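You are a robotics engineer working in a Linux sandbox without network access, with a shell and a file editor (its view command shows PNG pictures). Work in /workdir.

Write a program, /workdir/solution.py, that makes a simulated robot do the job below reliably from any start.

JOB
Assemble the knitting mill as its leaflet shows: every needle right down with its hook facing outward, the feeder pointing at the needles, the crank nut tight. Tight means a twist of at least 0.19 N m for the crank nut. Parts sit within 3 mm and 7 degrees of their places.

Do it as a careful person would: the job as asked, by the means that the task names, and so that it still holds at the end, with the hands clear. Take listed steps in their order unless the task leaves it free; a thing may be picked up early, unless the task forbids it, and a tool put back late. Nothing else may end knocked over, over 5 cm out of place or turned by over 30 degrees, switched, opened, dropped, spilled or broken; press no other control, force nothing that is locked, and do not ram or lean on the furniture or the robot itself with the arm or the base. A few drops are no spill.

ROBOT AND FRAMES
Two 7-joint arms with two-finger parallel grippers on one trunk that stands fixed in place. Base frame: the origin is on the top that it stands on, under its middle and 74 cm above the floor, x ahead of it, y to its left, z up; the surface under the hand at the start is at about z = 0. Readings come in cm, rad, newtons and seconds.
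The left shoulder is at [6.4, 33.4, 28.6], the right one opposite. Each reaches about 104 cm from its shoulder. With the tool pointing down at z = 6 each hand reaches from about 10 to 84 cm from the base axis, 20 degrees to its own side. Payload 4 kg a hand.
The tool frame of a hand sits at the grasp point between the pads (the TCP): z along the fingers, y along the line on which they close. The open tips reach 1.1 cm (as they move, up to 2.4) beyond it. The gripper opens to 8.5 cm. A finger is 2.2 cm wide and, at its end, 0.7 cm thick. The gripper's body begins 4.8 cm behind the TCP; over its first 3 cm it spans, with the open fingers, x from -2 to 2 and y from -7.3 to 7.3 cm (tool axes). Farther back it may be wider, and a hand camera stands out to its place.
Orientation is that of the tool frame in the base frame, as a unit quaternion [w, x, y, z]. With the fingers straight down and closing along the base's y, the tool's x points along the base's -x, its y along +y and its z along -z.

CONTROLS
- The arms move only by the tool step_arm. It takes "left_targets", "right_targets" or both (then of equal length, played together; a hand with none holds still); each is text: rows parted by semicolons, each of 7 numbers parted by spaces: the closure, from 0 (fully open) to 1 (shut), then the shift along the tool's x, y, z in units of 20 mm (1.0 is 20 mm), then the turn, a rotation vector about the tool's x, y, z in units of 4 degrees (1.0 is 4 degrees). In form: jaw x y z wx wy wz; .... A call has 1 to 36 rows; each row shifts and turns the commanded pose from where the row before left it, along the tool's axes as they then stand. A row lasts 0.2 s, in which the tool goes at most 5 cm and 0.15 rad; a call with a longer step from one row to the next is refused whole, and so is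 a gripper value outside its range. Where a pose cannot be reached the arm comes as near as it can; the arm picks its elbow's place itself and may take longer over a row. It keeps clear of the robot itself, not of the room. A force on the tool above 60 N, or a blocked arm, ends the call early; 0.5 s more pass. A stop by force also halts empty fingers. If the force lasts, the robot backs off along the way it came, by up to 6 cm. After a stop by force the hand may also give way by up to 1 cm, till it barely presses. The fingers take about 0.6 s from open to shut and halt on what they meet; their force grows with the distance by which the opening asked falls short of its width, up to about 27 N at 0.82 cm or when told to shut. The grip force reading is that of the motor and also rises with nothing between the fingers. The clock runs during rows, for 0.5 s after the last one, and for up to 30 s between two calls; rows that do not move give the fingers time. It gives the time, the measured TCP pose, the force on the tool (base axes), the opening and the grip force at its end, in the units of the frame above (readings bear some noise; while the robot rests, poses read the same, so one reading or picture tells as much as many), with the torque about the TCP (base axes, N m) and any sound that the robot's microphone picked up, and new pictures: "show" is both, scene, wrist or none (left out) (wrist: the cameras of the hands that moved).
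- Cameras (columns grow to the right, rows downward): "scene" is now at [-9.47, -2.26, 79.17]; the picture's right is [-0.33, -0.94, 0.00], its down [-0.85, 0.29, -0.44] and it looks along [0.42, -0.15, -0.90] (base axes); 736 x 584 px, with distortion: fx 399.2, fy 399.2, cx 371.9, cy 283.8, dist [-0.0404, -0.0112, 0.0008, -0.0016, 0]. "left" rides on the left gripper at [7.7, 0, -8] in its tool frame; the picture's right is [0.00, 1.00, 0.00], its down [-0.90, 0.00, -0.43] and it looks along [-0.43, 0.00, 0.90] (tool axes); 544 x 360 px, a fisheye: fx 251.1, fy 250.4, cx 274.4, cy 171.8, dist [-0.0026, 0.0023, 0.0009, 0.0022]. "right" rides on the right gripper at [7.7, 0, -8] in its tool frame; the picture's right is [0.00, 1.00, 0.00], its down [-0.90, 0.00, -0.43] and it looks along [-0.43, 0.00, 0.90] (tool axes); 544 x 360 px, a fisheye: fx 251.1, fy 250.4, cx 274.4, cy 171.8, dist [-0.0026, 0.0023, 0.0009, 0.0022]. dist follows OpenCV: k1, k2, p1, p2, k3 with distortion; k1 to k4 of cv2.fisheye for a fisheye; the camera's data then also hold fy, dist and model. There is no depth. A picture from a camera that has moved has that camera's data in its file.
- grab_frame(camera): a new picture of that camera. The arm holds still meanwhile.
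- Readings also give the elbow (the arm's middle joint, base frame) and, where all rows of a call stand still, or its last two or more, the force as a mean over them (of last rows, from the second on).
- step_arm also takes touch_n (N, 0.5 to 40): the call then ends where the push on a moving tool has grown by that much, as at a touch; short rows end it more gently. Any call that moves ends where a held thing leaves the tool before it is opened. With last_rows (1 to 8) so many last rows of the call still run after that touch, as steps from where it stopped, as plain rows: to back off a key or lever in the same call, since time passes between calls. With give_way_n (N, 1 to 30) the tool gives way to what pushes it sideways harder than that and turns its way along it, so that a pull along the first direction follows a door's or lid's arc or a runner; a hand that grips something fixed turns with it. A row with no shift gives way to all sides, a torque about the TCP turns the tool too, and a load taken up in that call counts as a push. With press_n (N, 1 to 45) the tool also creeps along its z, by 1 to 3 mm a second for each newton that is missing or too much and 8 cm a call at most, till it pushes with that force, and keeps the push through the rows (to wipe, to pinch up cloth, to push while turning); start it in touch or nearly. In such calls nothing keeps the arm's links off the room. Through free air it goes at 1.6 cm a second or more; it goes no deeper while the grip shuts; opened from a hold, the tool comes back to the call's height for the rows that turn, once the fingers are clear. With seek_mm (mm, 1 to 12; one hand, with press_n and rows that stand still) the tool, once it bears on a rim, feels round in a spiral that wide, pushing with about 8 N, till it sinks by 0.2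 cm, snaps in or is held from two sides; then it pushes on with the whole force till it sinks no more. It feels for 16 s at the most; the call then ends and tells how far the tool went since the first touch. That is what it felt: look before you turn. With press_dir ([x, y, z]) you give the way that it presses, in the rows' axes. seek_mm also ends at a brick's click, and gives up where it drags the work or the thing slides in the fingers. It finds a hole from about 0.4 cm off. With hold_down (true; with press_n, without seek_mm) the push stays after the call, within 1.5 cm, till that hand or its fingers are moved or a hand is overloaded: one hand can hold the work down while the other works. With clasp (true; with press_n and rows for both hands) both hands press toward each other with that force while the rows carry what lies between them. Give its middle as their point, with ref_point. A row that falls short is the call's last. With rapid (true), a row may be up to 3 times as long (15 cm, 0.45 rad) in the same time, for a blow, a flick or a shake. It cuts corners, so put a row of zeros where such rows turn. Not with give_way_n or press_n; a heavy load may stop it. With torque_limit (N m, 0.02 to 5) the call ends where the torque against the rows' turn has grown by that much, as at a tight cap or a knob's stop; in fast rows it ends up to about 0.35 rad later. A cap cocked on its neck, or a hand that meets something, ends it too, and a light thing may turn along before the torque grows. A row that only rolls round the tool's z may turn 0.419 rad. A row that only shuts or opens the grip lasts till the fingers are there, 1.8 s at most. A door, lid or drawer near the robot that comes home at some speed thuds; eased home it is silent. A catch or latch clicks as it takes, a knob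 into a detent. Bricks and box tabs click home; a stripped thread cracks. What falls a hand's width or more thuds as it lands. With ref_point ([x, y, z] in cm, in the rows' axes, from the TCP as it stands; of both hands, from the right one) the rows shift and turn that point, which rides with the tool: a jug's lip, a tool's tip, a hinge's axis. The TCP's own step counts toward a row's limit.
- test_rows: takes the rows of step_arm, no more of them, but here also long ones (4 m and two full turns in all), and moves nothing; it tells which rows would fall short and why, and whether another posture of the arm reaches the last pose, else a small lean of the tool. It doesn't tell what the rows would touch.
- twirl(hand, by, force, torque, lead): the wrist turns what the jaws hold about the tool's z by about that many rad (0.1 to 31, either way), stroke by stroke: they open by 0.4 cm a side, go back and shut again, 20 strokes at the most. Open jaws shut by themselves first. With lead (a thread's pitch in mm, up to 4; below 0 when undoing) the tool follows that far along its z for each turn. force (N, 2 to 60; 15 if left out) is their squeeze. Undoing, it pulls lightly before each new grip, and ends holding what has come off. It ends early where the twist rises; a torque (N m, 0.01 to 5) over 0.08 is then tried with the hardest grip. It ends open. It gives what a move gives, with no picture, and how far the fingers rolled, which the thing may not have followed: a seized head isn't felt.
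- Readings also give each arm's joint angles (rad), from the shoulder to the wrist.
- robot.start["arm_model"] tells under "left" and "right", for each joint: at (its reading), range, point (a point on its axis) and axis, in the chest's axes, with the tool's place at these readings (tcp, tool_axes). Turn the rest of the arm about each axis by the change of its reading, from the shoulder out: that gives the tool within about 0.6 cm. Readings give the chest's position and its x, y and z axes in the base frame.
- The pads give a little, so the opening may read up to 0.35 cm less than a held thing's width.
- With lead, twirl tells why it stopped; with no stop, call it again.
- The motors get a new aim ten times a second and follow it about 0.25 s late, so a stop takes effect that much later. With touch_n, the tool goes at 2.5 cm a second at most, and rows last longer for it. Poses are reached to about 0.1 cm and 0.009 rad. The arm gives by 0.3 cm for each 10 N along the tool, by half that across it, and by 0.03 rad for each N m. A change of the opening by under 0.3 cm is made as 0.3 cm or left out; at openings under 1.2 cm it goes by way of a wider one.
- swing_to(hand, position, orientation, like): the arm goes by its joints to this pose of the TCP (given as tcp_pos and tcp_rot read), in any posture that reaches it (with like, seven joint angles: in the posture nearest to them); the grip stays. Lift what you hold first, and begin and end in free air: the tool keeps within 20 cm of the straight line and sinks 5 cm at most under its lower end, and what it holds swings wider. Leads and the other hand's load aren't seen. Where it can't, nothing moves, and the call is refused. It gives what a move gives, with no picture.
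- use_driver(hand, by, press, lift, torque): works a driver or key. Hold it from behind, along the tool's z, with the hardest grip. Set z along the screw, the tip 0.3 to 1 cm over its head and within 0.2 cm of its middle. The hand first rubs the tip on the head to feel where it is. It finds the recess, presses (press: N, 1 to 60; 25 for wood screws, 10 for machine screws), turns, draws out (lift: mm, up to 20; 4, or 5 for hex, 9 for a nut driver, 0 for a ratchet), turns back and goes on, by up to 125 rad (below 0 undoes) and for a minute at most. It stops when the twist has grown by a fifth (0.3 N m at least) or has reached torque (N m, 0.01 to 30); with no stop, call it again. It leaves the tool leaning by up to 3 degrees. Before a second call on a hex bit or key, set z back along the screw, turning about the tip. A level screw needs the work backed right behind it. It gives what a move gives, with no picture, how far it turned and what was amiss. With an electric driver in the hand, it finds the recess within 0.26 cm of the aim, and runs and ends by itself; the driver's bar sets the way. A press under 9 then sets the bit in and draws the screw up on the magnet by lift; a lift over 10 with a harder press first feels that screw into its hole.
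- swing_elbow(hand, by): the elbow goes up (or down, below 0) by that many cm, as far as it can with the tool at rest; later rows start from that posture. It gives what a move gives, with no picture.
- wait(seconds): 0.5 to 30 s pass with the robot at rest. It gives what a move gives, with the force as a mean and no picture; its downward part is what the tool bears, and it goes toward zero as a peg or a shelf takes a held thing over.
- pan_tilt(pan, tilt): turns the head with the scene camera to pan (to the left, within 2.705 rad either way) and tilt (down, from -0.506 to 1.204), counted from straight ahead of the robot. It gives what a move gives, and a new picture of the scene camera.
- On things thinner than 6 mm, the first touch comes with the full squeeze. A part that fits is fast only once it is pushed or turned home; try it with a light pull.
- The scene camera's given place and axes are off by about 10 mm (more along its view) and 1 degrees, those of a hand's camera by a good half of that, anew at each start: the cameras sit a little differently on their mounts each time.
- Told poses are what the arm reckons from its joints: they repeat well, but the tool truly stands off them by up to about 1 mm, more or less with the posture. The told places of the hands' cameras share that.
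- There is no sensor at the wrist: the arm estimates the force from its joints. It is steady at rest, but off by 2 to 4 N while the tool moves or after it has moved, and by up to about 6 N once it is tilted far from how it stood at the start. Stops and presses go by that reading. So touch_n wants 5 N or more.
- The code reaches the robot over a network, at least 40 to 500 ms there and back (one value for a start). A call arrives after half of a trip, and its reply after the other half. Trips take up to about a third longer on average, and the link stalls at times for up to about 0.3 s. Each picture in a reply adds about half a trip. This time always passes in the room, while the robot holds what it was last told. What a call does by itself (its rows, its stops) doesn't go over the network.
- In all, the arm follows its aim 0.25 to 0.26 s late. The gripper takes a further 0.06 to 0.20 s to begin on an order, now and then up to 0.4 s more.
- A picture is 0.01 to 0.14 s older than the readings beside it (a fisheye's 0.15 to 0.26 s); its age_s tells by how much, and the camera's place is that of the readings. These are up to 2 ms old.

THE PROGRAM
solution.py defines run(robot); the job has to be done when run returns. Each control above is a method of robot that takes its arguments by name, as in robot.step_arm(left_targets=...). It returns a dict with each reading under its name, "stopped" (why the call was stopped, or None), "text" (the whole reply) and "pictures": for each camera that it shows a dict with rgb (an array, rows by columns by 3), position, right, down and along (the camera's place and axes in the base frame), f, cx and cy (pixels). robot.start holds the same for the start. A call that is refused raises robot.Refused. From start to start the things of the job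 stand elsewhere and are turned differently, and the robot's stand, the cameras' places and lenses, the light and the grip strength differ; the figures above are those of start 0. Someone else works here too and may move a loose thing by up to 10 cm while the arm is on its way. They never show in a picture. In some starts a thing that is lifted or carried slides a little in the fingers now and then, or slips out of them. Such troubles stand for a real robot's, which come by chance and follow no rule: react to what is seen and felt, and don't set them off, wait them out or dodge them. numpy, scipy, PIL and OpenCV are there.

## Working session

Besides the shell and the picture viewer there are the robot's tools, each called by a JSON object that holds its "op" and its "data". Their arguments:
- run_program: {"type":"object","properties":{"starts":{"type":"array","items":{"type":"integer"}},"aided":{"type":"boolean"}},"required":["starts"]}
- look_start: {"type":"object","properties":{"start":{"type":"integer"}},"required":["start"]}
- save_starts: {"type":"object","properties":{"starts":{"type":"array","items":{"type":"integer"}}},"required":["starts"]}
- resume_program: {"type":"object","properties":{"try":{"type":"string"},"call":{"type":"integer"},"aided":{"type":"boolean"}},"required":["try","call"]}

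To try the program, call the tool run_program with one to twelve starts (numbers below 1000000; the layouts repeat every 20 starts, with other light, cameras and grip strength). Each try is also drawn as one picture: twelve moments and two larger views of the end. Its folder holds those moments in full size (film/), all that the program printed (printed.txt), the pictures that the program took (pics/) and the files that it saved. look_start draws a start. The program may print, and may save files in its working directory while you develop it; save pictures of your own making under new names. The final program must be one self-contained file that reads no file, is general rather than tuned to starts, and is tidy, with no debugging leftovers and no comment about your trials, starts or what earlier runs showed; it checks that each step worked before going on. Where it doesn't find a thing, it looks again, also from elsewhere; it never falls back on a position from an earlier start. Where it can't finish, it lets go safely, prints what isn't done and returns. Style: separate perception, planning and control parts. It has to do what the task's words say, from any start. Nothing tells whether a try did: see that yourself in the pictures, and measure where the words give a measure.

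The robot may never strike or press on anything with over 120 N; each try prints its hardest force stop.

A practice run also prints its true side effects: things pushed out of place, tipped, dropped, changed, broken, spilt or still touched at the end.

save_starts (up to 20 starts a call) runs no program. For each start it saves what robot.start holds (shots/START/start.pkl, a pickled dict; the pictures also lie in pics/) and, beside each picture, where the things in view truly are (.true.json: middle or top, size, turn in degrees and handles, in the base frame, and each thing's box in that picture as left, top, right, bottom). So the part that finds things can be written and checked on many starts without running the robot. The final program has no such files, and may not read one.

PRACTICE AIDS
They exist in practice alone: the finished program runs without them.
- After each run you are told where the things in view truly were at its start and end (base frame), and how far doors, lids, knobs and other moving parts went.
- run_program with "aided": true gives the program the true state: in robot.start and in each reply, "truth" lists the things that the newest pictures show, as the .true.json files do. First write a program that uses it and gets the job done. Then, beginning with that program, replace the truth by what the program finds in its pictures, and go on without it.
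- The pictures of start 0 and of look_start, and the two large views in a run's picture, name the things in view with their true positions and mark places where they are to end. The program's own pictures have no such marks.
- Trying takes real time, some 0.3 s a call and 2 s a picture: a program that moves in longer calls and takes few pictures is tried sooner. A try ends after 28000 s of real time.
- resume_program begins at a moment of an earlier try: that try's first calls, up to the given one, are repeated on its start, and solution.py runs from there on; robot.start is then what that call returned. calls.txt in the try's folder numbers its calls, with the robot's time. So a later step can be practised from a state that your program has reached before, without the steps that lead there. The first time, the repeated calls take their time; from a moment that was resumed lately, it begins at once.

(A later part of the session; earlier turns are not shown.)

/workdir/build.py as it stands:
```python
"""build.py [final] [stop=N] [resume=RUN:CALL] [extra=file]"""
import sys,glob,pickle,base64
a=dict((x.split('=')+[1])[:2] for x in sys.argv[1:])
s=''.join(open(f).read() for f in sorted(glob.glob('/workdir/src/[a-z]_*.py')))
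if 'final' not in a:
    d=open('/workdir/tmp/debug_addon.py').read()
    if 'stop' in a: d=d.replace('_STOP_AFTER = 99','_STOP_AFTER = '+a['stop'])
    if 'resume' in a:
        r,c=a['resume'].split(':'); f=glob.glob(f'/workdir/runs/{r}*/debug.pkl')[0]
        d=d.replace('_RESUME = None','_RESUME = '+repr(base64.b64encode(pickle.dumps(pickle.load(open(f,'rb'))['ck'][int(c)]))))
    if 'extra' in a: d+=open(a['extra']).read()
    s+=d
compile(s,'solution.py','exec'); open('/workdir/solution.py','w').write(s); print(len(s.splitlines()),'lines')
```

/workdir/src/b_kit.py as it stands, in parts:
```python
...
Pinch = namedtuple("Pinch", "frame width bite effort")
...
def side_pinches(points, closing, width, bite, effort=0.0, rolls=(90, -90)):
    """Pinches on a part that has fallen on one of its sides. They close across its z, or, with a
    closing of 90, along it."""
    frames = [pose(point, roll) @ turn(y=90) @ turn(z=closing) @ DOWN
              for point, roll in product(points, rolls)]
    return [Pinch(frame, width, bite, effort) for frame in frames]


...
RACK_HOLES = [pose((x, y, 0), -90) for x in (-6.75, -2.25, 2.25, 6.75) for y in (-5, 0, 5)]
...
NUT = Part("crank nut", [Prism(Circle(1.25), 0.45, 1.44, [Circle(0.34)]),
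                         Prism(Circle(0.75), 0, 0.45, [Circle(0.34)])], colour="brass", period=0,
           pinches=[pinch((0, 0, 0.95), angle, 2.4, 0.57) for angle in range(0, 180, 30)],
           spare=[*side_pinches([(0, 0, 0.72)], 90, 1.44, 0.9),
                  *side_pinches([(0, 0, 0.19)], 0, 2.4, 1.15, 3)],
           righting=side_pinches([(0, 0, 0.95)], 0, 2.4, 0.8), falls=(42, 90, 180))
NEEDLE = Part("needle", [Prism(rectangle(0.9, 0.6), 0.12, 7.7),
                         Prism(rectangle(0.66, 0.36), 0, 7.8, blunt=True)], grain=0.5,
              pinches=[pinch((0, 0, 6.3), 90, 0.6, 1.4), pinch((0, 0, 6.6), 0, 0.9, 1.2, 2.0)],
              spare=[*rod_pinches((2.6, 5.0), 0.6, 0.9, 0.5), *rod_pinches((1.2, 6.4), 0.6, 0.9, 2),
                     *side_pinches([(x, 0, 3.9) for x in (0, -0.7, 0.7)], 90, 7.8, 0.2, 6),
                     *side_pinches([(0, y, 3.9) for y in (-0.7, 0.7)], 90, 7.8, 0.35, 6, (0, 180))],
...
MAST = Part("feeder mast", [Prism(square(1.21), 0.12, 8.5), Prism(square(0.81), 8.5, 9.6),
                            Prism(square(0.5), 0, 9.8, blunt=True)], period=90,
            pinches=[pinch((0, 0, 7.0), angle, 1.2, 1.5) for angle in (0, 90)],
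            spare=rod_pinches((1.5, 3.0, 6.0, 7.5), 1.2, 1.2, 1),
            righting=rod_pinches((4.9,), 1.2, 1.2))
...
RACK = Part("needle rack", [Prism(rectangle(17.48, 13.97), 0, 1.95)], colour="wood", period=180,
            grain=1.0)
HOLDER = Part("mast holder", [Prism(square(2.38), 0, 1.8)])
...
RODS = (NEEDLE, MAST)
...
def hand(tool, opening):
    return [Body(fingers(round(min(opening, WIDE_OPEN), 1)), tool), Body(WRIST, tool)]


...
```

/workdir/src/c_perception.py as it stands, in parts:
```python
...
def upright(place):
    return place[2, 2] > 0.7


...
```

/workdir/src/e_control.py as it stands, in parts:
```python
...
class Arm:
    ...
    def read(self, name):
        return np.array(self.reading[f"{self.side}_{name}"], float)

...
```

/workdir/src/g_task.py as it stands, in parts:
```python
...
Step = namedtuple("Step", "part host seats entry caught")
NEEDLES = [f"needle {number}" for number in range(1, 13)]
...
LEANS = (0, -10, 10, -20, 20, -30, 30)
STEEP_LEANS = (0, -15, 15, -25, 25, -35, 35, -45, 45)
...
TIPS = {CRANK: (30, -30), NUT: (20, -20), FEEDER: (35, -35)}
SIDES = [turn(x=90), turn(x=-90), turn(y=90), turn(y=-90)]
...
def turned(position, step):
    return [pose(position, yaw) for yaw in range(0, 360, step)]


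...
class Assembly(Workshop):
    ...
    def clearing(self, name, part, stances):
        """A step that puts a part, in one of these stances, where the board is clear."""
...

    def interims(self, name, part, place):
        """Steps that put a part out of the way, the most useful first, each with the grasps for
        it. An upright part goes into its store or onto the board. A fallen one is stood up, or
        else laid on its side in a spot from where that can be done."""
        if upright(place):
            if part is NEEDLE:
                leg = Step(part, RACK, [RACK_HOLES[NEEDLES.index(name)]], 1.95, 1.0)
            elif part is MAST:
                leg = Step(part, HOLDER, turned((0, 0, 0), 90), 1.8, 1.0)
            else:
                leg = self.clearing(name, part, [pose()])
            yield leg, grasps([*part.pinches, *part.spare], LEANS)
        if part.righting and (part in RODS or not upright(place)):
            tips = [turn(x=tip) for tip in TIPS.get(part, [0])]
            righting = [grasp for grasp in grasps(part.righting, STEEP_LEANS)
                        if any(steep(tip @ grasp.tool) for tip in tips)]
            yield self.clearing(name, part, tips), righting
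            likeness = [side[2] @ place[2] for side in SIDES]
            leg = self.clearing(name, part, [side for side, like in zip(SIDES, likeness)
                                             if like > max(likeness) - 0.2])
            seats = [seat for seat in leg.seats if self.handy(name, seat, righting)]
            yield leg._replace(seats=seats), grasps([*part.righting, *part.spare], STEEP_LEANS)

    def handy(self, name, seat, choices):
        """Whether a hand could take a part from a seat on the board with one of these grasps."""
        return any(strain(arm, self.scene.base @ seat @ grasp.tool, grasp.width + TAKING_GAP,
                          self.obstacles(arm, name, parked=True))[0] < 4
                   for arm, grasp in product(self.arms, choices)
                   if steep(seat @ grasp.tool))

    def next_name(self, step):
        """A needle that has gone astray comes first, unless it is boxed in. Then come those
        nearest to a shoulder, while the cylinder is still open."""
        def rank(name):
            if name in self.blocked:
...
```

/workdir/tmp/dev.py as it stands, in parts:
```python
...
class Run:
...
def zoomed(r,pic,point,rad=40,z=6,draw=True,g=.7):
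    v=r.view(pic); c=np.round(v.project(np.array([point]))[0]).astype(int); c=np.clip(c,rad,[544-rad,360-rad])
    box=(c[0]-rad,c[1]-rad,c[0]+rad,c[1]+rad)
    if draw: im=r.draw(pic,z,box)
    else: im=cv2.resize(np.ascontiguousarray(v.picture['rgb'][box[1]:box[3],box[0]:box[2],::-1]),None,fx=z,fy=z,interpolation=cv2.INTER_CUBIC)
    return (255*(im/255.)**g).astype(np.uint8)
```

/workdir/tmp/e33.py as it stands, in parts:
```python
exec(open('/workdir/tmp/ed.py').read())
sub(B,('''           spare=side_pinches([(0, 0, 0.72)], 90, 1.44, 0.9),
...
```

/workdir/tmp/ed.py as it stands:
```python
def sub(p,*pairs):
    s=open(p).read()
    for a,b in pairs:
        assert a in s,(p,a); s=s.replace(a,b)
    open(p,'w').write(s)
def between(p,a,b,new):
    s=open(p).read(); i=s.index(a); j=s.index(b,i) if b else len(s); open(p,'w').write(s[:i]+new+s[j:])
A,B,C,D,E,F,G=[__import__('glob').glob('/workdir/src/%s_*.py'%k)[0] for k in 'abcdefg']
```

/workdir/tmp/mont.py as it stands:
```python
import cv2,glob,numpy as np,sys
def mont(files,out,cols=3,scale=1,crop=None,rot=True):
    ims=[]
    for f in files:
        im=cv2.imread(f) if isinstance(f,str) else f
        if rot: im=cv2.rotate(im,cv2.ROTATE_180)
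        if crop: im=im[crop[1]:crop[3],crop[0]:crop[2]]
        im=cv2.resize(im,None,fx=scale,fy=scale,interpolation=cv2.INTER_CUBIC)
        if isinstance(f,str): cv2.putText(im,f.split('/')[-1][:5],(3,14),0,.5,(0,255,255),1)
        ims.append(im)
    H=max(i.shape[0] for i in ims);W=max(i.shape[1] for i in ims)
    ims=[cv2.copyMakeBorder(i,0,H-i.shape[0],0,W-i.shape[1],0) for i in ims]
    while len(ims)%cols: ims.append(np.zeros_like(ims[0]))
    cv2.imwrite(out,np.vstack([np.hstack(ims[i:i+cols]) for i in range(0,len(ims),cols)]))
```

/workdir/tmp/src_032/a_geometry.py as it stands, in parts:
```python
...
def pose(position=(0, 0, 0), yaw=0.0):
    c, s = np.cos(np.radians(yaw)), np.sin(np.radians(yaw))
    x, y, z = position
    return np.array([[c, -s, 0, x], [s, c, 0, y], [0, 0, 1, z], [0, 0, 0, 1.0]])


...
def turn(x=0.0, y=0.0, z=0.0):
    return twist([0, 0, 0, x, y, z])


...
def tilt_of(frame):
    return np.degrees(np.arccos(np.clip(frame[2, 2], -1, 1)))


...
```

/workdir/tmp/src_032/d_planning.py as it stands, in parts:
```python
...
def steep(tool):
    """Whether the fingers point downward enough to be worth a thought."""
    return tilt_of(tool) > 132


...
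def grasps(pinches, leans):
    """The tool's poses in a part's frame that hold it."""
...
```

```bash
cd /workdir && cat > tmp/e34.py <<'EOF'
exec(open('/workdir/tmp/ed.py').read())
sub(B,('''                  *side_pinches([(0, 0, 0.19)], 0, 2.4, 1.15, 3)],
''','''                  *side_pinches([(0, 0, 0.19)], 0, 2.4, 1.15, 3),
                  *(Pinch(pose((0, 0, 0.9), yaw), 2.4, 0.35, 0) for yaw in range(0, 180, 45))],
'''))
between(G,'    def interims(','    def handy(','''    def interims(self, name, part, place):
        """Steps that put a part out of the way, the most useful first, each with the grasps for
        it. An upright part goes into its store or onto the board."""
        if upright(place):
            if part is NEEDLE:
                leg = Step(part, RACK, [RACK_HOLES[NEEDLES.index(name)]], 1.95, 1.0)
            elif part is MAST:
                leg = Step(part, HOLDER, turned((0, 0, 0), 90), 1.8, 1.0)
            else:
                leg = self.clearing(name, part, [pose()])
            yield leg, grasps([*part.pinches, *part.spare], LEANS)
        if part.righting and (part in RODS or not upright(place)):
            yield from self.rightings(name, part, place)

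    def rightings(self, name, part, place):
        """A fallen part is stood up by a quarter turn of the hand. Failing that, it is laid on its
        side, or moved as it lies, to a spot where the next quarter turn can be made."""
        def serving(choices, stances):
            return [grasp for grasp in choices if any(steep(way @ grasp.tool) for way in stances)]

        tips = [turn(x=tip) for tip in TIPS.get(part, [0])]
        onward = serving(grasps(part.righting, STEEP_LEANS), tips)
        yield self.clearing(name, part, tips), onward
        choices = grasps([*part.righting, *part.spare], STEEP_LEANS)
        sides = SIDES if part in RODS else SIDES[:2]
        nearest = max(side[2] @ place[2] for side in sides)
        sides = [side for side in sides if side[2] @ place[2] > nearest - 0.2]
        for stances in [sides, [turn(x=180)]] if 180 in part.falls else [sides]:
            leg = self.clearing(name, part, stances)
            seats = [seat for seat in leg.seats if self.handy(name, seat, onward)]
            yield leg._replace(seats=seats), choices
            onward = serving(choices, stances)

''')
EOF
python tmp/e34.py; OMP_NUM_THREADS=1 timeout 400 python tmp/t57.py nut 0 10 flip; python build.py resume=028_start187:67 extra=tmp/x_mess2.py
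```

```text
0 L0 (-3,-31,4) room0.9: r:w2.4/0>board180 r:w2.4/45>board90 l:w2.4/25>board20 r:w2.4/0>seat0 29s
1 L1 (15,-28,3) room4.0: l:w2.4/45>board90 l:w2.4/25>board20 l:w2.4/0>seat0 14s
2 L2 (-2,-9,6) room0.0: l:w2.4/0>board180 l:w2.4/45>board90 l:w2.4/25>board20 l:w2.4/0>seat0 31s
3 L3 (-4,-10,6) room0.0: l:w2.4/0>board180 l:w2.4/45>board90 l:w2.4/25>board20 l:w2.4/0>seat0 31s
4 L4 (13,-17,3) room3.0: r:w2.4/0>board180 r:w2.4/45>board90 r:w2.4/25>board20 r:w2.4/0>seat0 35s
5 L5 (11,-18,3) room1.4: l:w2.4/0>board180 l:w2.4/45>board90 l:w2.4/25>board20 l:w2.4/0>seat0 28s
6 L6 (-1,-22,4) room0.1: l:w2.4/15>board180 l:w2.4/45>board90 l:w2.4/35>board20 l:w2.4/0>seat0 35s
7 L7 (13,-10,3) room3.7: r:w2.4/0>board180 r:w2.4/45>board90 l:w2.4/25>board20 l:w2.4/0>seat0 33s
8 L8 (16,-23,3) room4.0: r:w2.4/0>board180 r:w2.4/45>board90 r:w2.4/25>board20 r:w2.4/0>seat0 38s
9 L9 (-3,-15,6) room-0.0: r:w2.4/35>board180 r:w2.4/45>board90 l:w2.4/25>board20 r:w2.4/0>seat0 32s
2301 lines
```

{"op": "resume_program", "data": {"try": "runs/028_start187", "call": 67}}

```text
start 187: the program ran to its end; ended at 1006 s after 327 calls; force stops 0; side effects: none; picture: runs/036_start187/film.png
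truly, at the start (base frame, cm): cam ring middle [46.4, 23.0, 2.4], turned 74.0 degrees; needle cylinder middle [24.0, 23.7, 3.9], turned 77.0 degrees; mill needle middle [21.5, -29.9, 5.0], turned -90.0 degrees; mill needle middle [21.5, -34.9, 5.0], turned -90.0 degrees; mill needle middle [21.5, -39.9, 5.0], turned -90.0 degrees; mill needle middle [26.0, -29.9, 5.0], turned -90.0 degrees; mill needle middle [26.0, -34.9, 5.0], turned -90.0 degrees; mill needle middle [26.0, -39.9, 5.0], turned -90.0 degrees; mill needle middle [30.5, -29.9, 5.0], turned -90.0 degrees; mill needle middle [30.5, -34.9, 5.0], turned -90.0 degrees; mill needle middle [30.5, -39.9, 5.0], turned -90.0 degrees; mill needle middle [35.0, -29.9, 5.0], turned -90.0 degrees; mill needle middle [35.0, -34.9, 5.0], turned -90.0 degrees; mill needle middle [35.0, -39.9, 5.0], turned -90.0 degrees; feeder mast middle [46.0, -3.4, 6.0], turned -90.0 degrees; yarn feeder middle [48.2, -9.0, 1.7], turned 161.0 degrees
truly, at the end (base frame, cm): cam ring middle [32.1, -6.4, 5.6], turned 15.0 degrees; needle cylinder middle [32.0, -6.4, 7.7], turned 0.0 degrees; mill needle middle [21.5, -29.9, 5.0], turned -90.0 degrees; mill needle middle [21.5, -34.9, 5.0], turned -90.0 degrees; mill needle middle [21.5, -39.9, 5.0], turned -90.0 degrees; mill needle middle [26.0, -29.9, 5.0], turned -90.0 degrees; mill needle middle [26.0, -34.9, 5.0], turned -90.0 degrees; mill needle middle [26.0, -39.9, 5.0], turned -90.0 degrees; mill needle middle [30.5, -29.9, 5.0], turned -90.0 degrees; mill needle middle [30.5, -34.9, 5.0], turned -90.0 degrees; mill needle middle [30.5, -39.9, 5.0], turned -90.0 degrees; mill needle middle [35.0, -29.9, 5.0], turned -90.0 degrees; mill needle middle [35.0, -34.9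, 5.0], turned -90.0 degrees; mill needle middle [35.0, -39.9, 5.0], turned -90.0 degrees; feeder mast middle [32.0, 2.8, 9.2], turned -90.0 degrees; yarn feeder middle [32.0, 1.7, 13.4], turned -89.0 degrees
Trying again: the crank slipped out of the fingers.
The knitting mill is assembled.
 394 1006.1 END wall 928s cpu 250s fitted 6 setbacks 2
```

```bash
cd /workdir && W=150 ./lg 036 | grep -E "plan|strays|confirm|SETB|MESS" | sed -E 's/ [0-9.]+s$//'
```

```text
76 MESS crank (37.08 20.66 2.14 y-.1 t78.0)
95 MESS yarn feeder (24.70 17.69 2.14 y-90.1 t78.0)
114 MESS crank nut (29.83 16.63 2.30 y89.9 t90.0)
115 SETBACK the crank nut slipped out of the fingers
124 find_strays p24 crank nut [45.3 -33.4 2.3]up[.0 1.0 .0]x[.0 1.0] [39.0 -23.1 2.3]up[.0 1.0 .0]x[-1.0 -.0]
130 confirm p27 crank nut [45.3 -33.4 2.3]up[-.0 1.0 .0]x[.0 1.0]
130 MESS no plan
136 confirm p30 crank nut [45.3 -33.4 2.3]up[-.0 1.0 .0]x[-.0 1.0]
136 MESS no plan
142 find_strays p33 crank 
155 find_strays p41 crank [39.1 23.0 2.2]up[.0 -1.0 -.1]x[1.0 -.0]
161 confirm p44 crank [39.1 23.1 2.1]up[.0 -1.0 -.1]x[1.0 -.0]
161 plan crank left w6.39 lean20 at [39.0 22.2 3.6] cam[.0 .9] to board [5 28] seat0/30
185 confirm p49 crank [39.1 22.1 3.1]up[-.0 .0 1.0]x[1.0 .0]
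185 plan crank left w2.18 lean0 at [37.2 22.0 3.8] cam[1.0 .0] to base [0 -13] seat180/0
194 SETBACK the crank slipped out of the fingers
203 find_strays p54 crank [41.9 15.7 3.1]up[-.0 .0 1.0]x[.8 -.5] [43.0 17.0 1.9]up[.1 -1.0 -.0]x[.8 -.6] [39.6 15.8 2.2]up[-.0 -1.0 .0]x[-.9 .4]
209 confirm p57 crank [41.8 15.7 3.1]up[-.0 .0 1.0]x[.8 -.5]
209 plan crank right w2.18 lean0 at [40.3 16.7 3.8] cam[-.8 .5] to base [0 -13] seat180/0
239 find_strays p64 crank nut 
251 find_strays p72 crank nut [45.3 -33.3 2.3]up[-.0 1.0 -.0]x[.0 1.0]
257 confirm p75 crank nut [45.3 -33.4 2.3]up[.0 1.0 .0]x[-.0 1.0]
257 plan crank nut right w1.44 lean0 at [45.3 -33.4 3.8] cam[-.0 1.0] to board [11 -37] seat90/90
276 confirm p80 crank nut [44.2 -43.4 2.3]up[-.0 1.0 -.0]x[.0 1.0]
276 plan crank nut right w2.4 lean25 at [45.3 -43.5 4.2] cam[.9 -.0] to board [12 -25] seat180/20
300 confirm p85 crank nut [44.2 -31.7 1.9]up[-.0 .1 1.0]x[-.5 -.8]
300 plan crank nut right w2.4 lean4 at [44.0 -31.6 3.9] cam[-.5 .9] to crank [0 0] seat90/0
319 plan feeder mast right w1.2 lean0 at [46.1 -3.2 9.0] cam[-1.0 .0] to base [0 9] seat0/0
344 confirm p96 yarn feeder [23.8 16.7 2.2]up[.0 1.0 -.0]x[.0 -1.0]
344 plan yarn feeder right w4.23 lean15 at [23.3 16.7 3.9] cam[-1.0 -.0] to board [13 -25] seat180/35
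370 confirm p101 yarn feeder [44.2 -31.8 1.7]up[.0 -.0 1.0]x[-1.0 -.0]
370 plan yarn feeder right w2.18 lean0 at [45.2 -31.8 3.8] cam[1.0 .0] to feeder mast [0 0] seat-90/0
```

```bash
cd /workdir && ./lg 036 | grep CHECKPOINT; cat > tmp/x_flip.py <<'EOF'

TIPS[NUT] = (165, -165)
_dl = Assembly.deliver
def _d(s, arm, name, leg, seat):
    _dl(s, arm, name, leg, seat)
    if tilt_of(seat) > 150: TIPS[NUT] = (20, -20)
Assembly.deliver = _d
Assembly.tighten = lambda s: None
EOF
c=$(./lg 036 | grep "CHECKPOINT step 3" | awk '{print $1}' | head -1); python build.py resume=036_start187:$c stop=4 extra=tmp/x_flip.py
```

```text
115 == CHECKPOINT recover
136 == CHECKPOINT step 2 crank
194 == CHECKPOINT recover
196 == CHECKPOINT step 2 crank
232 == CHECKPOINT step 3 crank nut
319 == CHECKPOINT step 4 feeder mast
335 == CHECKPOINT step 5 yarn feeder
2281 lines
```

{"op": "resume_program", "data": {"try": "runs/036_start187", "call": 232}}

```text
start 187: the program ran to its end; ended at 1043 s after 181 calls; force stops 0; side effects: none; picture: runs/037_start187/film.png
truly, at the start (base frame, cm): cam ring middle [46.4, 23.0, 2.4], turned 74.0 degrees; needle cylinder middle [24.0, 23.7, 3.9], turned 77.0 degrees; mill needle middle [21.5, -29.9, 5.0], turned -90.0 degrees; mill needle middle [21.5, -34.9, 5.0], turned -90.0 degrees; mill needle middle [21.5, -39.9, 5.0], turned -90.0 degrees; mill needle middle [26.0, -29.9, 5.0], turned -90.0 degrees; mill needle middle [26.0, -34.9, 5.0], turned -90.0 degrees; mill needle middle [26.0, -39.9, 5.0], turned -90.0 degrees; mill needle middle [30.5, -29.9, 5.0], turned -90.0 degrees; mill needle middle [30.5, -34.9, 5.0], turned -90.0 degrees; mill needle middle [30.5, -39.9, 5.0], turned -90.0 degrees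; mill needle middle [35.0, -29.9, 5.0], turned -90.0 degrees; mill needle middle [35.0, -34.9, 5.0], turned -90.0 degrees; mill needle middle [35.0, -39.9, 5.0], turned -90.0 degrees; feeder mast middle [46.0, -3.4, 6.0], turned -90.0 degrees; yarn feeder middle [48.2, -9.0, 1.7], turned 161.0 degrees
truly, at the end (base frame, cm): cam ring middle [32.1, -6.4, 5.6], turned 15.0 degrees; needle cylinder middle [32.1, -6.4, 7.7], turned 0.0 degrees; mill needle middle [21.5, -29.9, 5.0], turned -90.0 degrees; mill needle middle [21.5, -34.9, 5.0], turned -90.0 degrees; mill needle middle [21.5, -39.9, 5.0], turned -90.0 degrees; mill needle middle [26.0, -29.9, 5.0], turned -90.0 degrees; mill needle middle [26.0, -34.9, 5.0], turned -90.0 degrees; mill needle middle [26.0, -39.9, 5.0], turned -90.0 degrees; mill needle middle [30.5, -29.9, 5.0], turned -90.0 degrees; mill needle middle [30.5, -34.9, 5.0], turned -90.0 degrees; mill needle middle [30.5, -39.9, 5.0], turned -90.0 degrees; mill needle middle [35.0, -29.9, 5.0], turned -90.0 degrees; mill needle middle [35.0, -34.9, 5.0], turned -90.0 degrees; mill needle middle [35.0, -39.9, 5.0], turned -90.0 degrees; feeder mast middle [46.0, -3.4, 6.0], turned -90.0 degrees; yarn feeder middle [23.8, 16.7, 2.2], turned -90.0 degrees
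Trying again: the crank is not where it was.
Trying again: the crank is not where it was.
Trying again: the crank is not where it was.
Trying again: the crank is not where it was.
Trying again: the crank is not where it was.
Stopped because the crank is not where it was. Not done: fit 1 x crank nut, fit 12 x needle, fit 1 x feeder mast, fit 1 x yarn feeder, tighten the crank nut.
 413 1043.1 END wall 447s cpu 124s fitted 3 setbacks 6
```

```bash
cd /workdir
W=150 ./lg 037 | grep -E "plan|strays|confirm|SETB|MESS|track|held" | sed -E 's/ [0-9.]+s$//' | head -42; W=150 ./lg 036 300 318 | grep -E "track|held|fit"
```

```text
240 find_strays p64 crank nut [43.6 -33.4 1.8]up[-.0 .0 1.0]x[1.0 .0]
246 confirm p67 crank nut [43.5 -33.5 1.9]up[-.0 .1 1.0]x[-.4 -.9]
246 plan crank nut right w2.4 lean4 at [43.4 -33.4 3.9] cam[-.1 1.0] to crank [0 0] seat90/0
260 held p72 crank nut q0.82 n60 (32.01 -19.20 8.94 y-89.5 t1.2) d[-.02 .03 .03 .29 1.30 -.01]
260 track p72 crank q0.29 n146 (31.96 -19.69 5.14 y-176.6 t0.0) d[-.07 -.50 0 0 0 3.17]
260 SETBACK the crank is not where it was
275 confirm p73 crank nut [44.1 -31.3 1.8]up[.0 -.0 1.0]x[1.0 .0]
275 plan crank nut right w2.4 lean0 at [44.1 -31.3 3.9] cam[-.5 .9] to crank [0 0] seat-150/0
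289 held p78 crank nut q0.88 n65 (32.03 -19.15 8.97 y30.2 t0.5) d[-.01 .01 .02 -.04 .61 0]
289 track p78 crank q0.29 n150 (32.15 -19.18 5.14 y-178.4 t0.0) d[.12 0 0 0 0 1.36]
289 SETBACK the crank is not where it was
304 confirm p79 crank nut [44.1 -31.2 1.8]up[.0 -.0 1.0]x[1.0 .0]
304 plan crank nut right w2.4 lean0 at [44.1 -31.2 3.9] cam[-.0 1.0] to crank [0 0] seat-150/0
319 held p84 crank nut q0.88 n64 (32.01 -19.21 8.97 y30.2 t0.6) d[-.02 .01 .02 -.03 .41 0]
319 track p84 crank q0.29 n146 (31.96 -19.74 5.14 y-177.6 t0.0) d[-.06 -.55 0 0 0 2.11]
319 SETBACK the crank is not where it was
334 confirm p85 crank nut [44.1 -31.2 1.8]up[.0 .0 1.0]x[1.0 .0]
334 plan crank nut right w2.4 lean0 at [44.1 -31.2 3.9] cam[.5 .9] to crank [0 0] seat-150/0
348 held p90 crank nut q0.84 n64 (32.02 -19.21 9.06 y30.2 t0.1) d[.01 .02 0 .06 .11 0]
348 track p90 crank q0.24 n127 (31.61 -19.73 5.14 y178.7 t0.0) d[-.41 -.55 0 0 0 -1.54]
348 SETBACK the crank is not where it was
363 confirm p91 crank nut [44.1 -31.3 1.8]up[.0 -.0 1.0]x[1.0 -.0]
363 plan crank nut right w2.4 lean0 at [44.1 -31.3 3.9] cam[-.0 -1.0] to crank [0 0] seat180/0
376 held p96 crank nut q0.90 n59 (32.04 -19.26 8.95 y0.2 t0.3) d[.04 .01 .02 -.02 .16 0]
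376 track p96 crank q0.20 n142 (32.22 -19.50 5.14 y178.4 t0.0) d[.20 -.31 0 0 0 -1.92]
376 SETBACK the crank is not where it was
391 confirm p97 crank nut [44.1 -31.3 1.8]up[-.0 .0 1.0]x[-1.0 -.0]
391 plan crank nut right w2.4 lean0 at [44.1 -31.3 3.9] cam[-.5 .9] to crank [0 0] seat30/0
405 held p102 crank nut q0.87 n60 (32.02 -19.10 8.93 y-149.6 t0.4) d[.05 .01 .06 0 .59 0]
405 track p102 crank q0.29 n152 (31.90 -19.20 5.14 y-179.8 t0.0) d[-.12 -.02 0 0 0 -.06]
405 SETBACK the crank is not where it was
303 fit p88 crank nut q0.71 n49 (44.14 -31.69 1.13 y-122.7 t3.6) d[-.06 -.02 -.01 .04 .01 .02]
306 fit p89 crank nut q0.54 n79 (44.17 -31.68 1.12 y-122.6 t3.5) d[.04 .01 -.02 .09 .04 .04]
312 held p90 crank nut q0.80 n56 (32.06 -19.14 8.94 y-89.7 t1.7) d[-.03 .02 .03 .09 1.51 -.01]
312 track p90 crank q0.60 n150 (31.97 -19.15 5.14 y179.5 t0.0) d[-.06 .04 0 0 0 -.75]
318 fit p91 crank nut q0.96 n46 (31.99 -19.22 6.84 y-90.5 t0.8) d[.03 -.08 .04 .61 .47 0]
```

```bash
cd /workdir/tmp && python -c "
from dev import *
r=Run('037'); cv2.imwrite('v052.png',np.hstack([zoomed(r,p,(32,-19.2,6),110,2,False) for p in (72,78)]))"
```

```text
(no output)
```

View /workdir/tmp/v052.png

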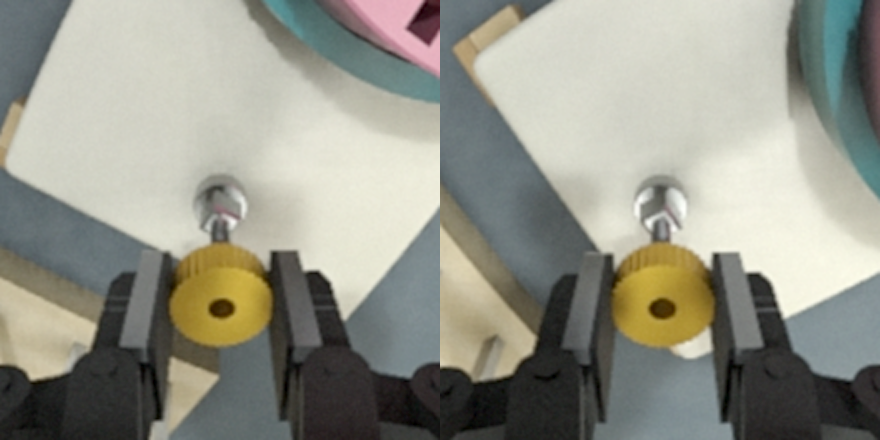

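```bash
cd /workdir; python build.py resume=028_start187:110 stop=4 extra=tmp/x_flip.py
```

```text
2281 lines
```

{"op": "resume_program", "data": {"try": "runs/028_start187", "call": 110}}

```text
start 187: the program ran to its end; ended at 808 s after 204 calls; force stops 0; side effects: none; picture: runs/038_start187/film.png
truly, at the start (base frame, cm): cam ring middle [46.4, 23.0, 2.4], turned 74.0 degrees; needle cylinder middle [24.0, 23.7, 3.9], turned 77.0 degrees; mill needle middle [21.5, -29.9, 5.0], turned -90.0 degrees; mill needle middle [21.5, -34.9, 5.0], turned -90.0 degrees; mill needle middle [21.5, -39.9, 5.0], turned -90.0 degrees; mill needle middle [26.0, -29.9, 5.0], turned -90.0 degrees; mill needle middle [26.0, -34.9, 5.0], turned -90.0 degrees; mill needle middle [26.0, -39.9, 5.0], turned -90.0 degrees; mill needle middle [30.5, -29.9, 5.0], turned -90.0 degrees; mill needle middle [30.5, -34.9, 5.0], turned -90.0 degrees; mill needle middle [30.5, -39.9, 5.0], turned -90.0 degrees; mill needle middle [35.0, -29.9, 5.0], turned -90.0 degrees; mill needle middle [35.0, -34.9, 5.0], turned -90.0 degrees; mill needle middle [35.0, -39.9, 5.0], turned -90.0 degrees; feeder mast middle [46.0, -3.4, 6.0], turned -90.0 degrees; yarn feeder middle [48.2, -9.0, 1.7], turned 161.0 degrees
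truly, at the end (base frame, cm): cam ring middle [32.1, -6.4, 5.6], turned 15.0 degrees; needle cylinder middle [32.1, -6.4, 7.7], turned 0.0 degrees; mill needle middle [21.5, -29.9, 5.0], turned -90.0 degrees; mill needle middle [21.5, -34.9, 5.0], turned -90.0 degrees; mill needle middle [21.5, -39.9, 5.0], turned -90.0 degrees; mill needle middle [26.0, -29.9, 5.0], turned -90.0 degrees; mill needle middle [26.0, -34.9, 5.0], turned -90.0 degrees; mill needle middle [26.0, -39.9, 5.0], turned -90.0 degrees; mill needle middle [30.5, -29.9, 5.0], turned -90.0 degrees; mill needle middle [30.5, -34.9, 5.0], turned -90.0 degrees; mill needle middle [30.5, -39.9, 5.0], turned -90.0 degrees; mill needle middle [35.0, -29.9, 5.0], turned -90.0 degrees; mill needle middle [35.0, -34.9, 5.0], turned -90.0 degrees; mill needle middle [35.0, -39.9, 5.0], turned -90.0 degrees; feeder mast middle [46.0, -3.4, 6.0], turned -90.0 degrees; yarn feeder middle [48.2, -9.0, 1.7], turned 161.0 degrees
Trying again: the crank nut slipped out of the fingers.
Trying again: the fingers did not close on the crank nut.
Trying again: the fingers did not close on the crank nut.
Trying again: the fingers did not close on the crank nut.
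Trying again: the fingers did not close on the crank nut.
Stopped because the fingers did not close on the crank nut. Not done: fit 1 x crank nut, fit 12 x needle, fit 1 x feeder mast, fit 1 x yarn feeder, tighten the crank nut.
 314  807.5 END wall 536s cpu 162s fitted 3 setbacks 7
```

```bash
cd /workdir; W=150 ./lg 038 | grep -E "plan|strays|confirm|SETB|MESS|track|held| fit " | sed -E 's/ [0-9.]+s$//' | head -36
```

```text
117 find_strays p27 crank nut [40.1 -30.3 2.3]up[.0 1.0 -.0]x[.3 -1.0] [26.0 -23.2 2.3]up[.0 1.0 -.0]x[-1.0 .1]
123 confirm p30 crank nut [40.1 -30.2 2.3]up[.0 1.0 -.0]x[.3 -1.0]
123 plan crank nut right w2.4 lean0 at [39.9 -30.3 3.9] cam[1.0 .3] to board [12 -24] seat0/90
126 fit p33 crank nut q0.68 n76 (40.85 -29.96 2.31 y-73.4 t90.0) d[.05 .03 .01 .01 -.04 -.05]
129 fit p34 crank nut q0.46 n116 (40.77 -30.02 2.33 y-73.3 t90.0) d[-.08 -.05 .02 -.01 .02 .15]
143 confirm p35 crank nut [44.2 -31.3 2.3]up[.0 1.0 -.0]x[1.0 .0]
143 plan crank nut right w2.4 lean45 at [44.2 -29.9 4.0] cam[.0 -.7] to board [12 -25] seat0/165
148 fit p38 crank nut q0.68 n74 (44.15 -30.64 2.29 y0.3 t90.0) d[-.07 -.02 0 -.04 0 0]
151 fit p39 crank nut q0.54 n106 (44.16 -30.62 2.29 y0.7 t90.0) d[.01 .01 0 0 0 .38]
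154 SETBACK the crank nut slipped out of the fingers
163 find_strays p40 crank nut [40.4 -29.6 2.3]up[-.0 1.0 -.0]x[-1.0 .2]
169 confirm p43 crank nut [40.5 -29.6 2.3]up[-.0 1.0 .0]x[-1.0 .2]
169 plan crank nut right w1.44 lean0 at [40.5 -29.6 3.9] cam[1.0 -.2] to board [-7 17] seat-90/90
172 fit p46 crank nut q0.80 n69 (40.51 -30.38 2.30 y170.6 t90.1) d[.14 -.03 0 -.08 .01 -.01]
175 fit p47 crank nut q0.85 n104 (40.46 -30.36 2.30 y170.6 t90.3) d[-.05 .01 0 -.18 .03 -.03]
194 confirm p48 crank nut [23.9 10.6 2.3]up[.0 1.0 -.0]x[-.0 -1.0]
194 plan crank nut left w2.4 lean45 at [25.4 10.6 4.0] cam[-.7 .0] to board [-8 29] seat0/165
199 fit p51 crank nut q0.77 n81 (24.61 10.60 2.30 y-90.4 t89.9) d[-.01 .03 0 0 .08 -.22]
202 fit p52 crank nut q0.52 n116 (24.63 10.64 2.30 y-90.2 t89.9) d[.02 .04 0 0 .04 .22]
205 SETBACK the left arm refused a move: it found no way there; nothing moved
226 confirm p53 crank nut [23.8 22.3 1.8]up[-.0 -.0 -1.0]x[1.0 .1]
226 plan crank nut right w2.4 lean45 at [24.1 20.2 3.8] cam[-.1 .7] to board [-9 23] seat90/90
232 fit p56 crank nut q0.79 n38 (23.84 22.30 2.54 y-178.7 t180.0) d[.01 -.02 0 0 -.01 0]
235 fit p57 crank nut q0.73 n62 (23.85 22.28 2.53 y71.7 t180.0) d[0 -.01 -.01 -.02 -.01 0]
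237 SETBACK the fingers did not close on the crank nut
246 confirm p58 crank nut [23.8 22.9 1.8]up[.0 -.0 -1.0]x[1.0 .1]
246 plan crank nut right w2.4 lean45 at [24.0 20.8 3.8] cam[-.1 .7] to board [-9 23] seat90/90
249 fit p61 crank nut q0.89 n38 (23.83 22.89 2.53 y3.1 t180.0) d[.04 .01 0 -.02 0 0]
252 fit p62 crank nut q0.74 n62 (23.83 22.85 2.51 y11.5 t180.0) d[0 -.04 -.01 -.03 -.01 0]
254 SETBACK the fingers did not close on the crank nut
263 confirm p63 crank nut [23.8 23.5 1.8]up[.0 -.0 -1.0]x[1.0 .0]
263 plan crank nut right w2.4 lean45 at [23.8 21.3 3.8] cam[-.0 .7] to board [-9 23] seat90/90
266 fit p66 crank nut q0.82 n38 (23.84 23.45 2.53 y125.9 t180.0) d[.04 -.01 0 -.01 -.01 0]
269 fit p67 crank nut q0.79 n62 (23.82 23.46 2.52 y36.1 t180.0) d[-.02 0 -.01 -.04 0 0]
271 SETBACK the fingers did not close on the crank nut
279 confirm p68 crank nut [23.8 23.9 1.8]up[.0 -.0 -1.0]x[1.0 .1]
```

```bash
cd /workdir && W=150 ./lg 038 233 238 all; W=150 ./lg 038 150 154 all; cd tmp; python -c "
from dev import *
r=Run('038'); cv2.imwrite('v053.png',np.hstack([zoomed(r,57,(23.85,22.28,1.8),70,3,False),zoomed(r,39,(44.16,-31.3,2.3),70,3,False)]))"
```

```text
233 . step_ r  [24.11 20.12 7.80] F[0 2 2] op3.55  
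234 . step_ r {'touch_n': 8} [24.07 20.17 3.83] F[2 2 3] op3.55  
235 fit p57 crank nut q0.73 n62 (23.85 22.28 2.53 y71.7 t180.0) d[0 -.01 -.01 -.02 -.01 0]
236 . step_ r  [24.14 20.19 4.00] F[2 1 5] op0.0  
237 . step_ r  [24.07 20.21 3.80] F[2 2 3] op3.59  
237 SETBACK the fingers did not close on the crank nut
237 == CHECKPOINT recover
238 . step_ r  [24.13 20.22 18.17] F[0 2 1] op3.59  
238 == CHECKPOINT step 3 crank nut
150 . step_ r {'touch_n': 8} [44.16 -29.90 3.98] F[1 0 -2] op3.55  
151 fit p39 crank nut q0.54 n106 (44.16 -30.62 2.29 y0.7 t90.0) d[.01 .01 0 0 0 .38]
152 . step_ r  [44.17 -29.90 4.00] F[1 1 -1] op2.41  
153 . step_ r  [44.14 -29.91 6.00] F[1 -1 -3] op2.41  
154 . step_ r  [40.19 -31.86 10.03] F[3 0 -1] op0.0 stopped in row 4 (right hand): the held thing left the tool; the comma 
154 SETBACK the crank nut slipped out of the fingers
154 == CHECKPOINT recover
```

View /workdir/tmp/v053.png

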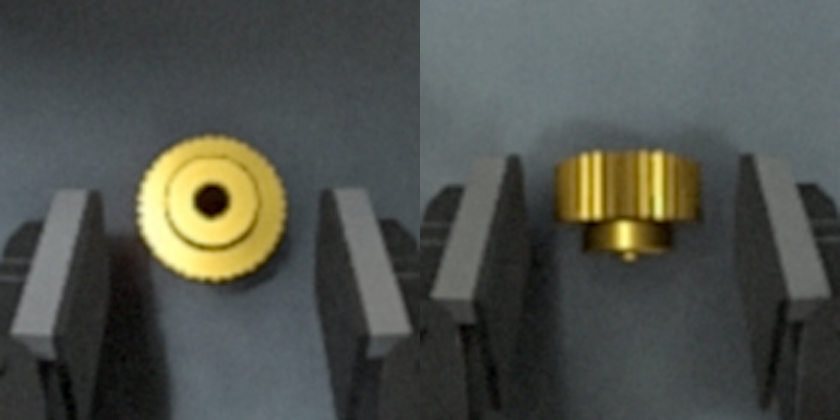

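```bash
cd /workdir && cat > tmp/e35.py <<'EOF'
exec(open('/workdir/tmp/ed.py').read())
sub(B,('side_pinches([(0, 0, 0.19)], 0, 2.4, 1.15, 3)','side_pinches([(0, 0, -0.25)], 0, 2.4, 1.53, 3)'))
between(G,'''        sides = SIDES if part in RODS''','''            leg = self.clearing(name, part, stances)
''','''        ladder = [[max(SIDES if part in RODS else SIDES[:2], key=lambda side: side[2] @ place[2])]]
        if place[2, 2] < -0.7 and 180 in part.falls:
            ladder = [[turn(x=105), turn(x=-105)], [turn(x=180)]]
        for stances in ladder:
''')
EOF
python tmp/e35.py; OMP_NUM_THREADS=1 timeout 400 python tmp/t57.py nut 0 6 flip; python build.py resume=028_start187:110 stop=4 extra=tmp/x_flip.py
```

```text
0 L0 (-3,-31,4) room0.9: r:w2.4/0>board180 r:w2.4/35>board105 l:w2.4/25>board20 r:w2.4/0>seat0 20s
1 L1 (15,-28,3) room4.0: r:w2.4/35>board105 r:w2.4/25>board20 r:w2.4/0>seat0 7s
2 L2 (-2,-9,6) room0.0: l:w2.4/0>board180 l:w2.4/35>board105 l:w2.4/25>board20 l:w2.4/0>seat0 19s
3 L3 (-4,-10,6) room0.0: l:w2.4/0>board180 l:w2.4/35>board105 l:w2.4/25>board20 l:w2.4/0>seat0 19s
4 L4 (13,-17,3) room3.0: l:w2.4/35>board105 l:w2.4/25>board20 l:w2.4/0>seat0 8s
5 L5 (11,-18,3) room1.4: l:w2.4/0>board180 l:w2.4/35>board105 l:w2.4/25>board20 l:w2.4/0>seat0 15s
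2281 lines
```

{"op": "resume_program", "data": {"try": "runs/028_start187", "call": 110}}

```text
start 187: the program ran to its end; ended at 1154 s after 398 calls; force stops 0; side effects: none; picture: runs/039_start187/film.png
truly, at the start (base frame, cm): cam ring middle [46.4, 23.0, 2.4], turned 74.0 degrees; needle cylinder middle [24.0, 23.7, 3.9], turned 77.0 degrees; mill needle middle [21.5, -29.9, 5.0], turned -90.0 degrees; mill needle middle [21.5, -34.9, 5.0], turned -90.0 degrees; mill needle middle [21.5, -39.9, 5.0], turned -90.0 degrees; mill needle middle [26.0, -29.9, 5.0], turned -90.0 degrees; mill needle middle [26.0, -34.9, 5.0], turned -90.0 degrees; mill needle middle [26.0, -39.9, 5.0], turned -90.0 degrees; mill needle middle [30.5, -29.9, 5.0], turned -90.0 degrees; mill needle middle [30.5, -34.9, 5.0], turned -90.0 degrees; mill needle middle [30.5, -39.9, 5.0], turned -90.0 degrees; mill needle middle [35.0, -29.9, 5.0], turned -90.0 degrees; mill needle middle [35.0, -34.9, 5.0], turned -90.0 degrees; mill needle middle [35.0, -39.9, 5.0], turned -90.0 degrees; feeder mast middle [46.0, -3.4, 6.0], turned -90.0 degrees; yarn feeder middle [48.2, -9.0, 1.7], turned 161.0 degrees
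truly, at the end (base frame, cm): cam ring middle [32.1, -6.4, 5.6], turned 15.0 degrees; needle cylinder middle [32.0, -6.5, 7.7], turned 0.0 degrees; mill needle middle [21.5, -29.9, 5.0], turned -90.0 degrees; mill needle middle [21.5, -34.9, 5.0], turned -90.0 degrees; mill needle middle [21.5, -39.9, 5.0], turned -90.0 degrees; mill needle middle [26.0, -29.9, 5.0], turned -90.0 degrees; mill needle middle [26.0, -34.9, 5.0], turned -90.0 degrees; mill needle middle [26.0, -39.9, 5.0], turned -90.0 degrees; mill needle middle [30.5, -29.9, 5.0], turned -90.0 degrees; mill needle middle [30.5, -34.9, 5.0], turned -90.0 degrees; mill needle middle [30.5, -39.9, 5.0], turned -90.0 degrees; mill needle middle [35.0, -29.9, 5.0], turned -90.0 degrees; mill needle middle [35.0, -34.9, 5.0], turned -90.0 degrees; mill needle middle [35.0, -39.9, 5.0], turned -90.0 degrees; feeder mast middle [46.0, -3.4, 6.0], turned -90.0 degrees; yarn feeder middle [48.2, -9.0, 1.7], turned 161.0 degrees
Trying again: the crank nut slipped out of the fingers.
Trying again: the crank nut cannot be taken in a way that suits its seat.
Trying again: the crank nut cannot be taken in a way that suits its seat.
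Trying again: the crank nut slipped out of the fingers.
 508 1154.1 END wall 908s cpu 258s fitted 4 setbacks 4
```

```bash
cd /workdir; W=130 ./lg 039 | grep -E "plan|confirm|SETB" | sed -E 's/ [0-9.]+s$//; s/crank nut //; s/x\[.*//; s/cam\[[^]]*\] //' | head -60
```

```text
123 confirm p30 [40.1 -30.2 2.3]up[.0 1.0 -.0]
123 plan right w2.4 lean0 at [39.9 -30.3 3.9] to board [12 -24] seat0/90
131 SETBACK the slipped out of the fingers
146 confirm p38 [42.8 -39.5 2.3]up[.0 1.0 -.0]
146 plan right w1.44 lean0 at [42.8 -39.5 3.9] to board [-8 18] seat0/90
171 confirm p43 [26.5 10.5 2.3]up[-.0 1.0 -.0]
171 plan left w2.4 lean0 at [26.5 10.3 3.9] to board [-3 18] seat0/90
192 confirm p48 [28.6 10.6 2.3]up[.0 -1.0 .0]
192 plan left w1.44 lean0 at [28.6 10.6 3.9] to board [-3 18] seat180/90
212 confirm p53 [28.9 10.5 2.3]up[-.0 -1.0 -.0]
212 plan left w1.44 lean0 at [28.9 10.5 3.9] to board [-3 18] seat180/90
232 confirm p58 [28.9 10.5 2.3]up[-.0 1.0 -.0]
232 plan left w1.44 lean0 at [28.9 10.5 3.8] to board [-3 18] seat0/90
251 confirm p63 [29.0 10.6 2.3]up[.0 1.0 -.0]
251 plan left w1.44 lean0 at [29.0 10.6 3.9] to board [-3 18] seat0/90
263 SETBACK the cannot be taken in a way that suits its seat
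271 confirm p68 [28.8 10.6 2.3]up[.0 -1.0 -.0]
271 plan left w1.44 lean0 at [28.8 10.6 3.9] to board [-3 18] seat180/90
290 confirm p73 [28.9 10.5 2.3]up[-.0 -1.0 .0]
290 plan left w1.44 lean0 at [28.9 10.5 3.9] to board [-3 18] seat180/90
309 confirm p78 [29.0 10.5 2.3]up[-.0 1.0 -.0]
309 plan left w1.44 lean0 at [29.0 10.5 3.9] to board [-3 18] seat0/90
329 confirm p83 [29.0 10.5 2.3]up[-.0 1.0 -.0]
329 plan left w1.44 lean0 at [29.0 10.5 3.9] to board [-3 18] seat0/90
348 confirm p88 [29.0 10.6 2.3]up[.0 -1.0 -.0]
348 plan left w1.44 lean0 at [29.0 10.6 3.9] to board [-3 18] seat180/90
367 confirm p93 [28.8 10.5 2.3]up[.0 -1.0 -.0]
367 plan left w1.44 lean0 at [28.8 10.5 3.9] to board [-3 18] seat180/90
379 SETBACK the cannot be taken in a way that suits its seat
387 confirm p98 [29.0 10.5 2.3]up[.0 1.0 -.0]
387 plan left w1.44 lean0 at [29.0 10.5 3.9] to board [-3 18] seat0/90
406 confirm p103 [29.0 10.5 2.3]up[.0 1.0 -.0]
406 plan left w1.44 lean0 at [29.0 10.5 3.9] to board [-3 18] seat0/90
425 confirm p108 [29.0 10.6 2.3]up[-.0 1.0 -.0]
425 plan left w1.44 lean0 at [29.0 10.6 3.9] to board [-3 18] seat0/90
444 confirm p113 [29.0 10.5 2.3]up[-.0 1.0 -.0]
444 plan left w1.44 lean0 at [29.0 10.5 3.9] to board [-3 18] seat0/90
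452 SETBACK the slipped out of the fingers
467 confirm p121 [28.9 11.9 2.4]up[.0 .0 -1.0]
467 plan right w2.4 lean3 at [28.9 12.0 4.3] to board [-8 17] seat0/180
488 confirm p126 [23.9 10.6 1.9]up[.0 .1 1.0]
488 plan right w2.4 lean4 at [24.0 10.6 3.9] to crank [0 0] seat-90/0
```

```bash
cd /workdir; W=150 ./lg 039 460 508 | grep -E "strays|fit|held" | cut -c1-110; cd tmp; python -c "
from dev import *
r=Run('039'); a=[zoomed(r,p,(28.9,11.9,2.2),36,4,False) for p in (121,122,124)]; b=[zoomed(r,p,(23.9,10.6,1.9),36,4,False) for p in (126,127,129)]
cv2.imwrite('v054.png',np.vstack([np.hstack(a),np.hstack(b)]))"
```

```text
461 find_strays p118 crank nut [28.9 11.9 1.8]up[-.0 -.0 1.0]x[1.0 -.0] 5s
472 fit p124 crank nut q0.59 n63 (28.94 11.94 3.08 y10.5 t177.4) d[.04 -.01 0 .05 -.03 .02]
475 fit p125 crank nut q0.38 n118 (28.93 11.86 3.07 y15.4 t177.5) d[-.02 -.08 -.01 .09 -.10 .05]
491 fit p129 crank nut q0.92 n50 (23.82 10.58 1.14 y109.9 t3.6) d[0 -.01 -.01 .01 -.01 0]
494 fit p130 crank nut q0.82 n79 (23.86 10.56 1.14 y110.0 t3.5) d[.04 -.02 0 .02 -.11 .01]
503 held p131 crank nut q0.92 n65 (32.20 -19.19 8.98 y90.4 t1.1) d[-.02 .01 0 -.01 -1.04 0]
508 fit p132 crank nut q0.96 n46 (31.99 -19.25 6.74 y89.6 t1.0) d[.02 -.05 -.06 .47 .85 0]
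```

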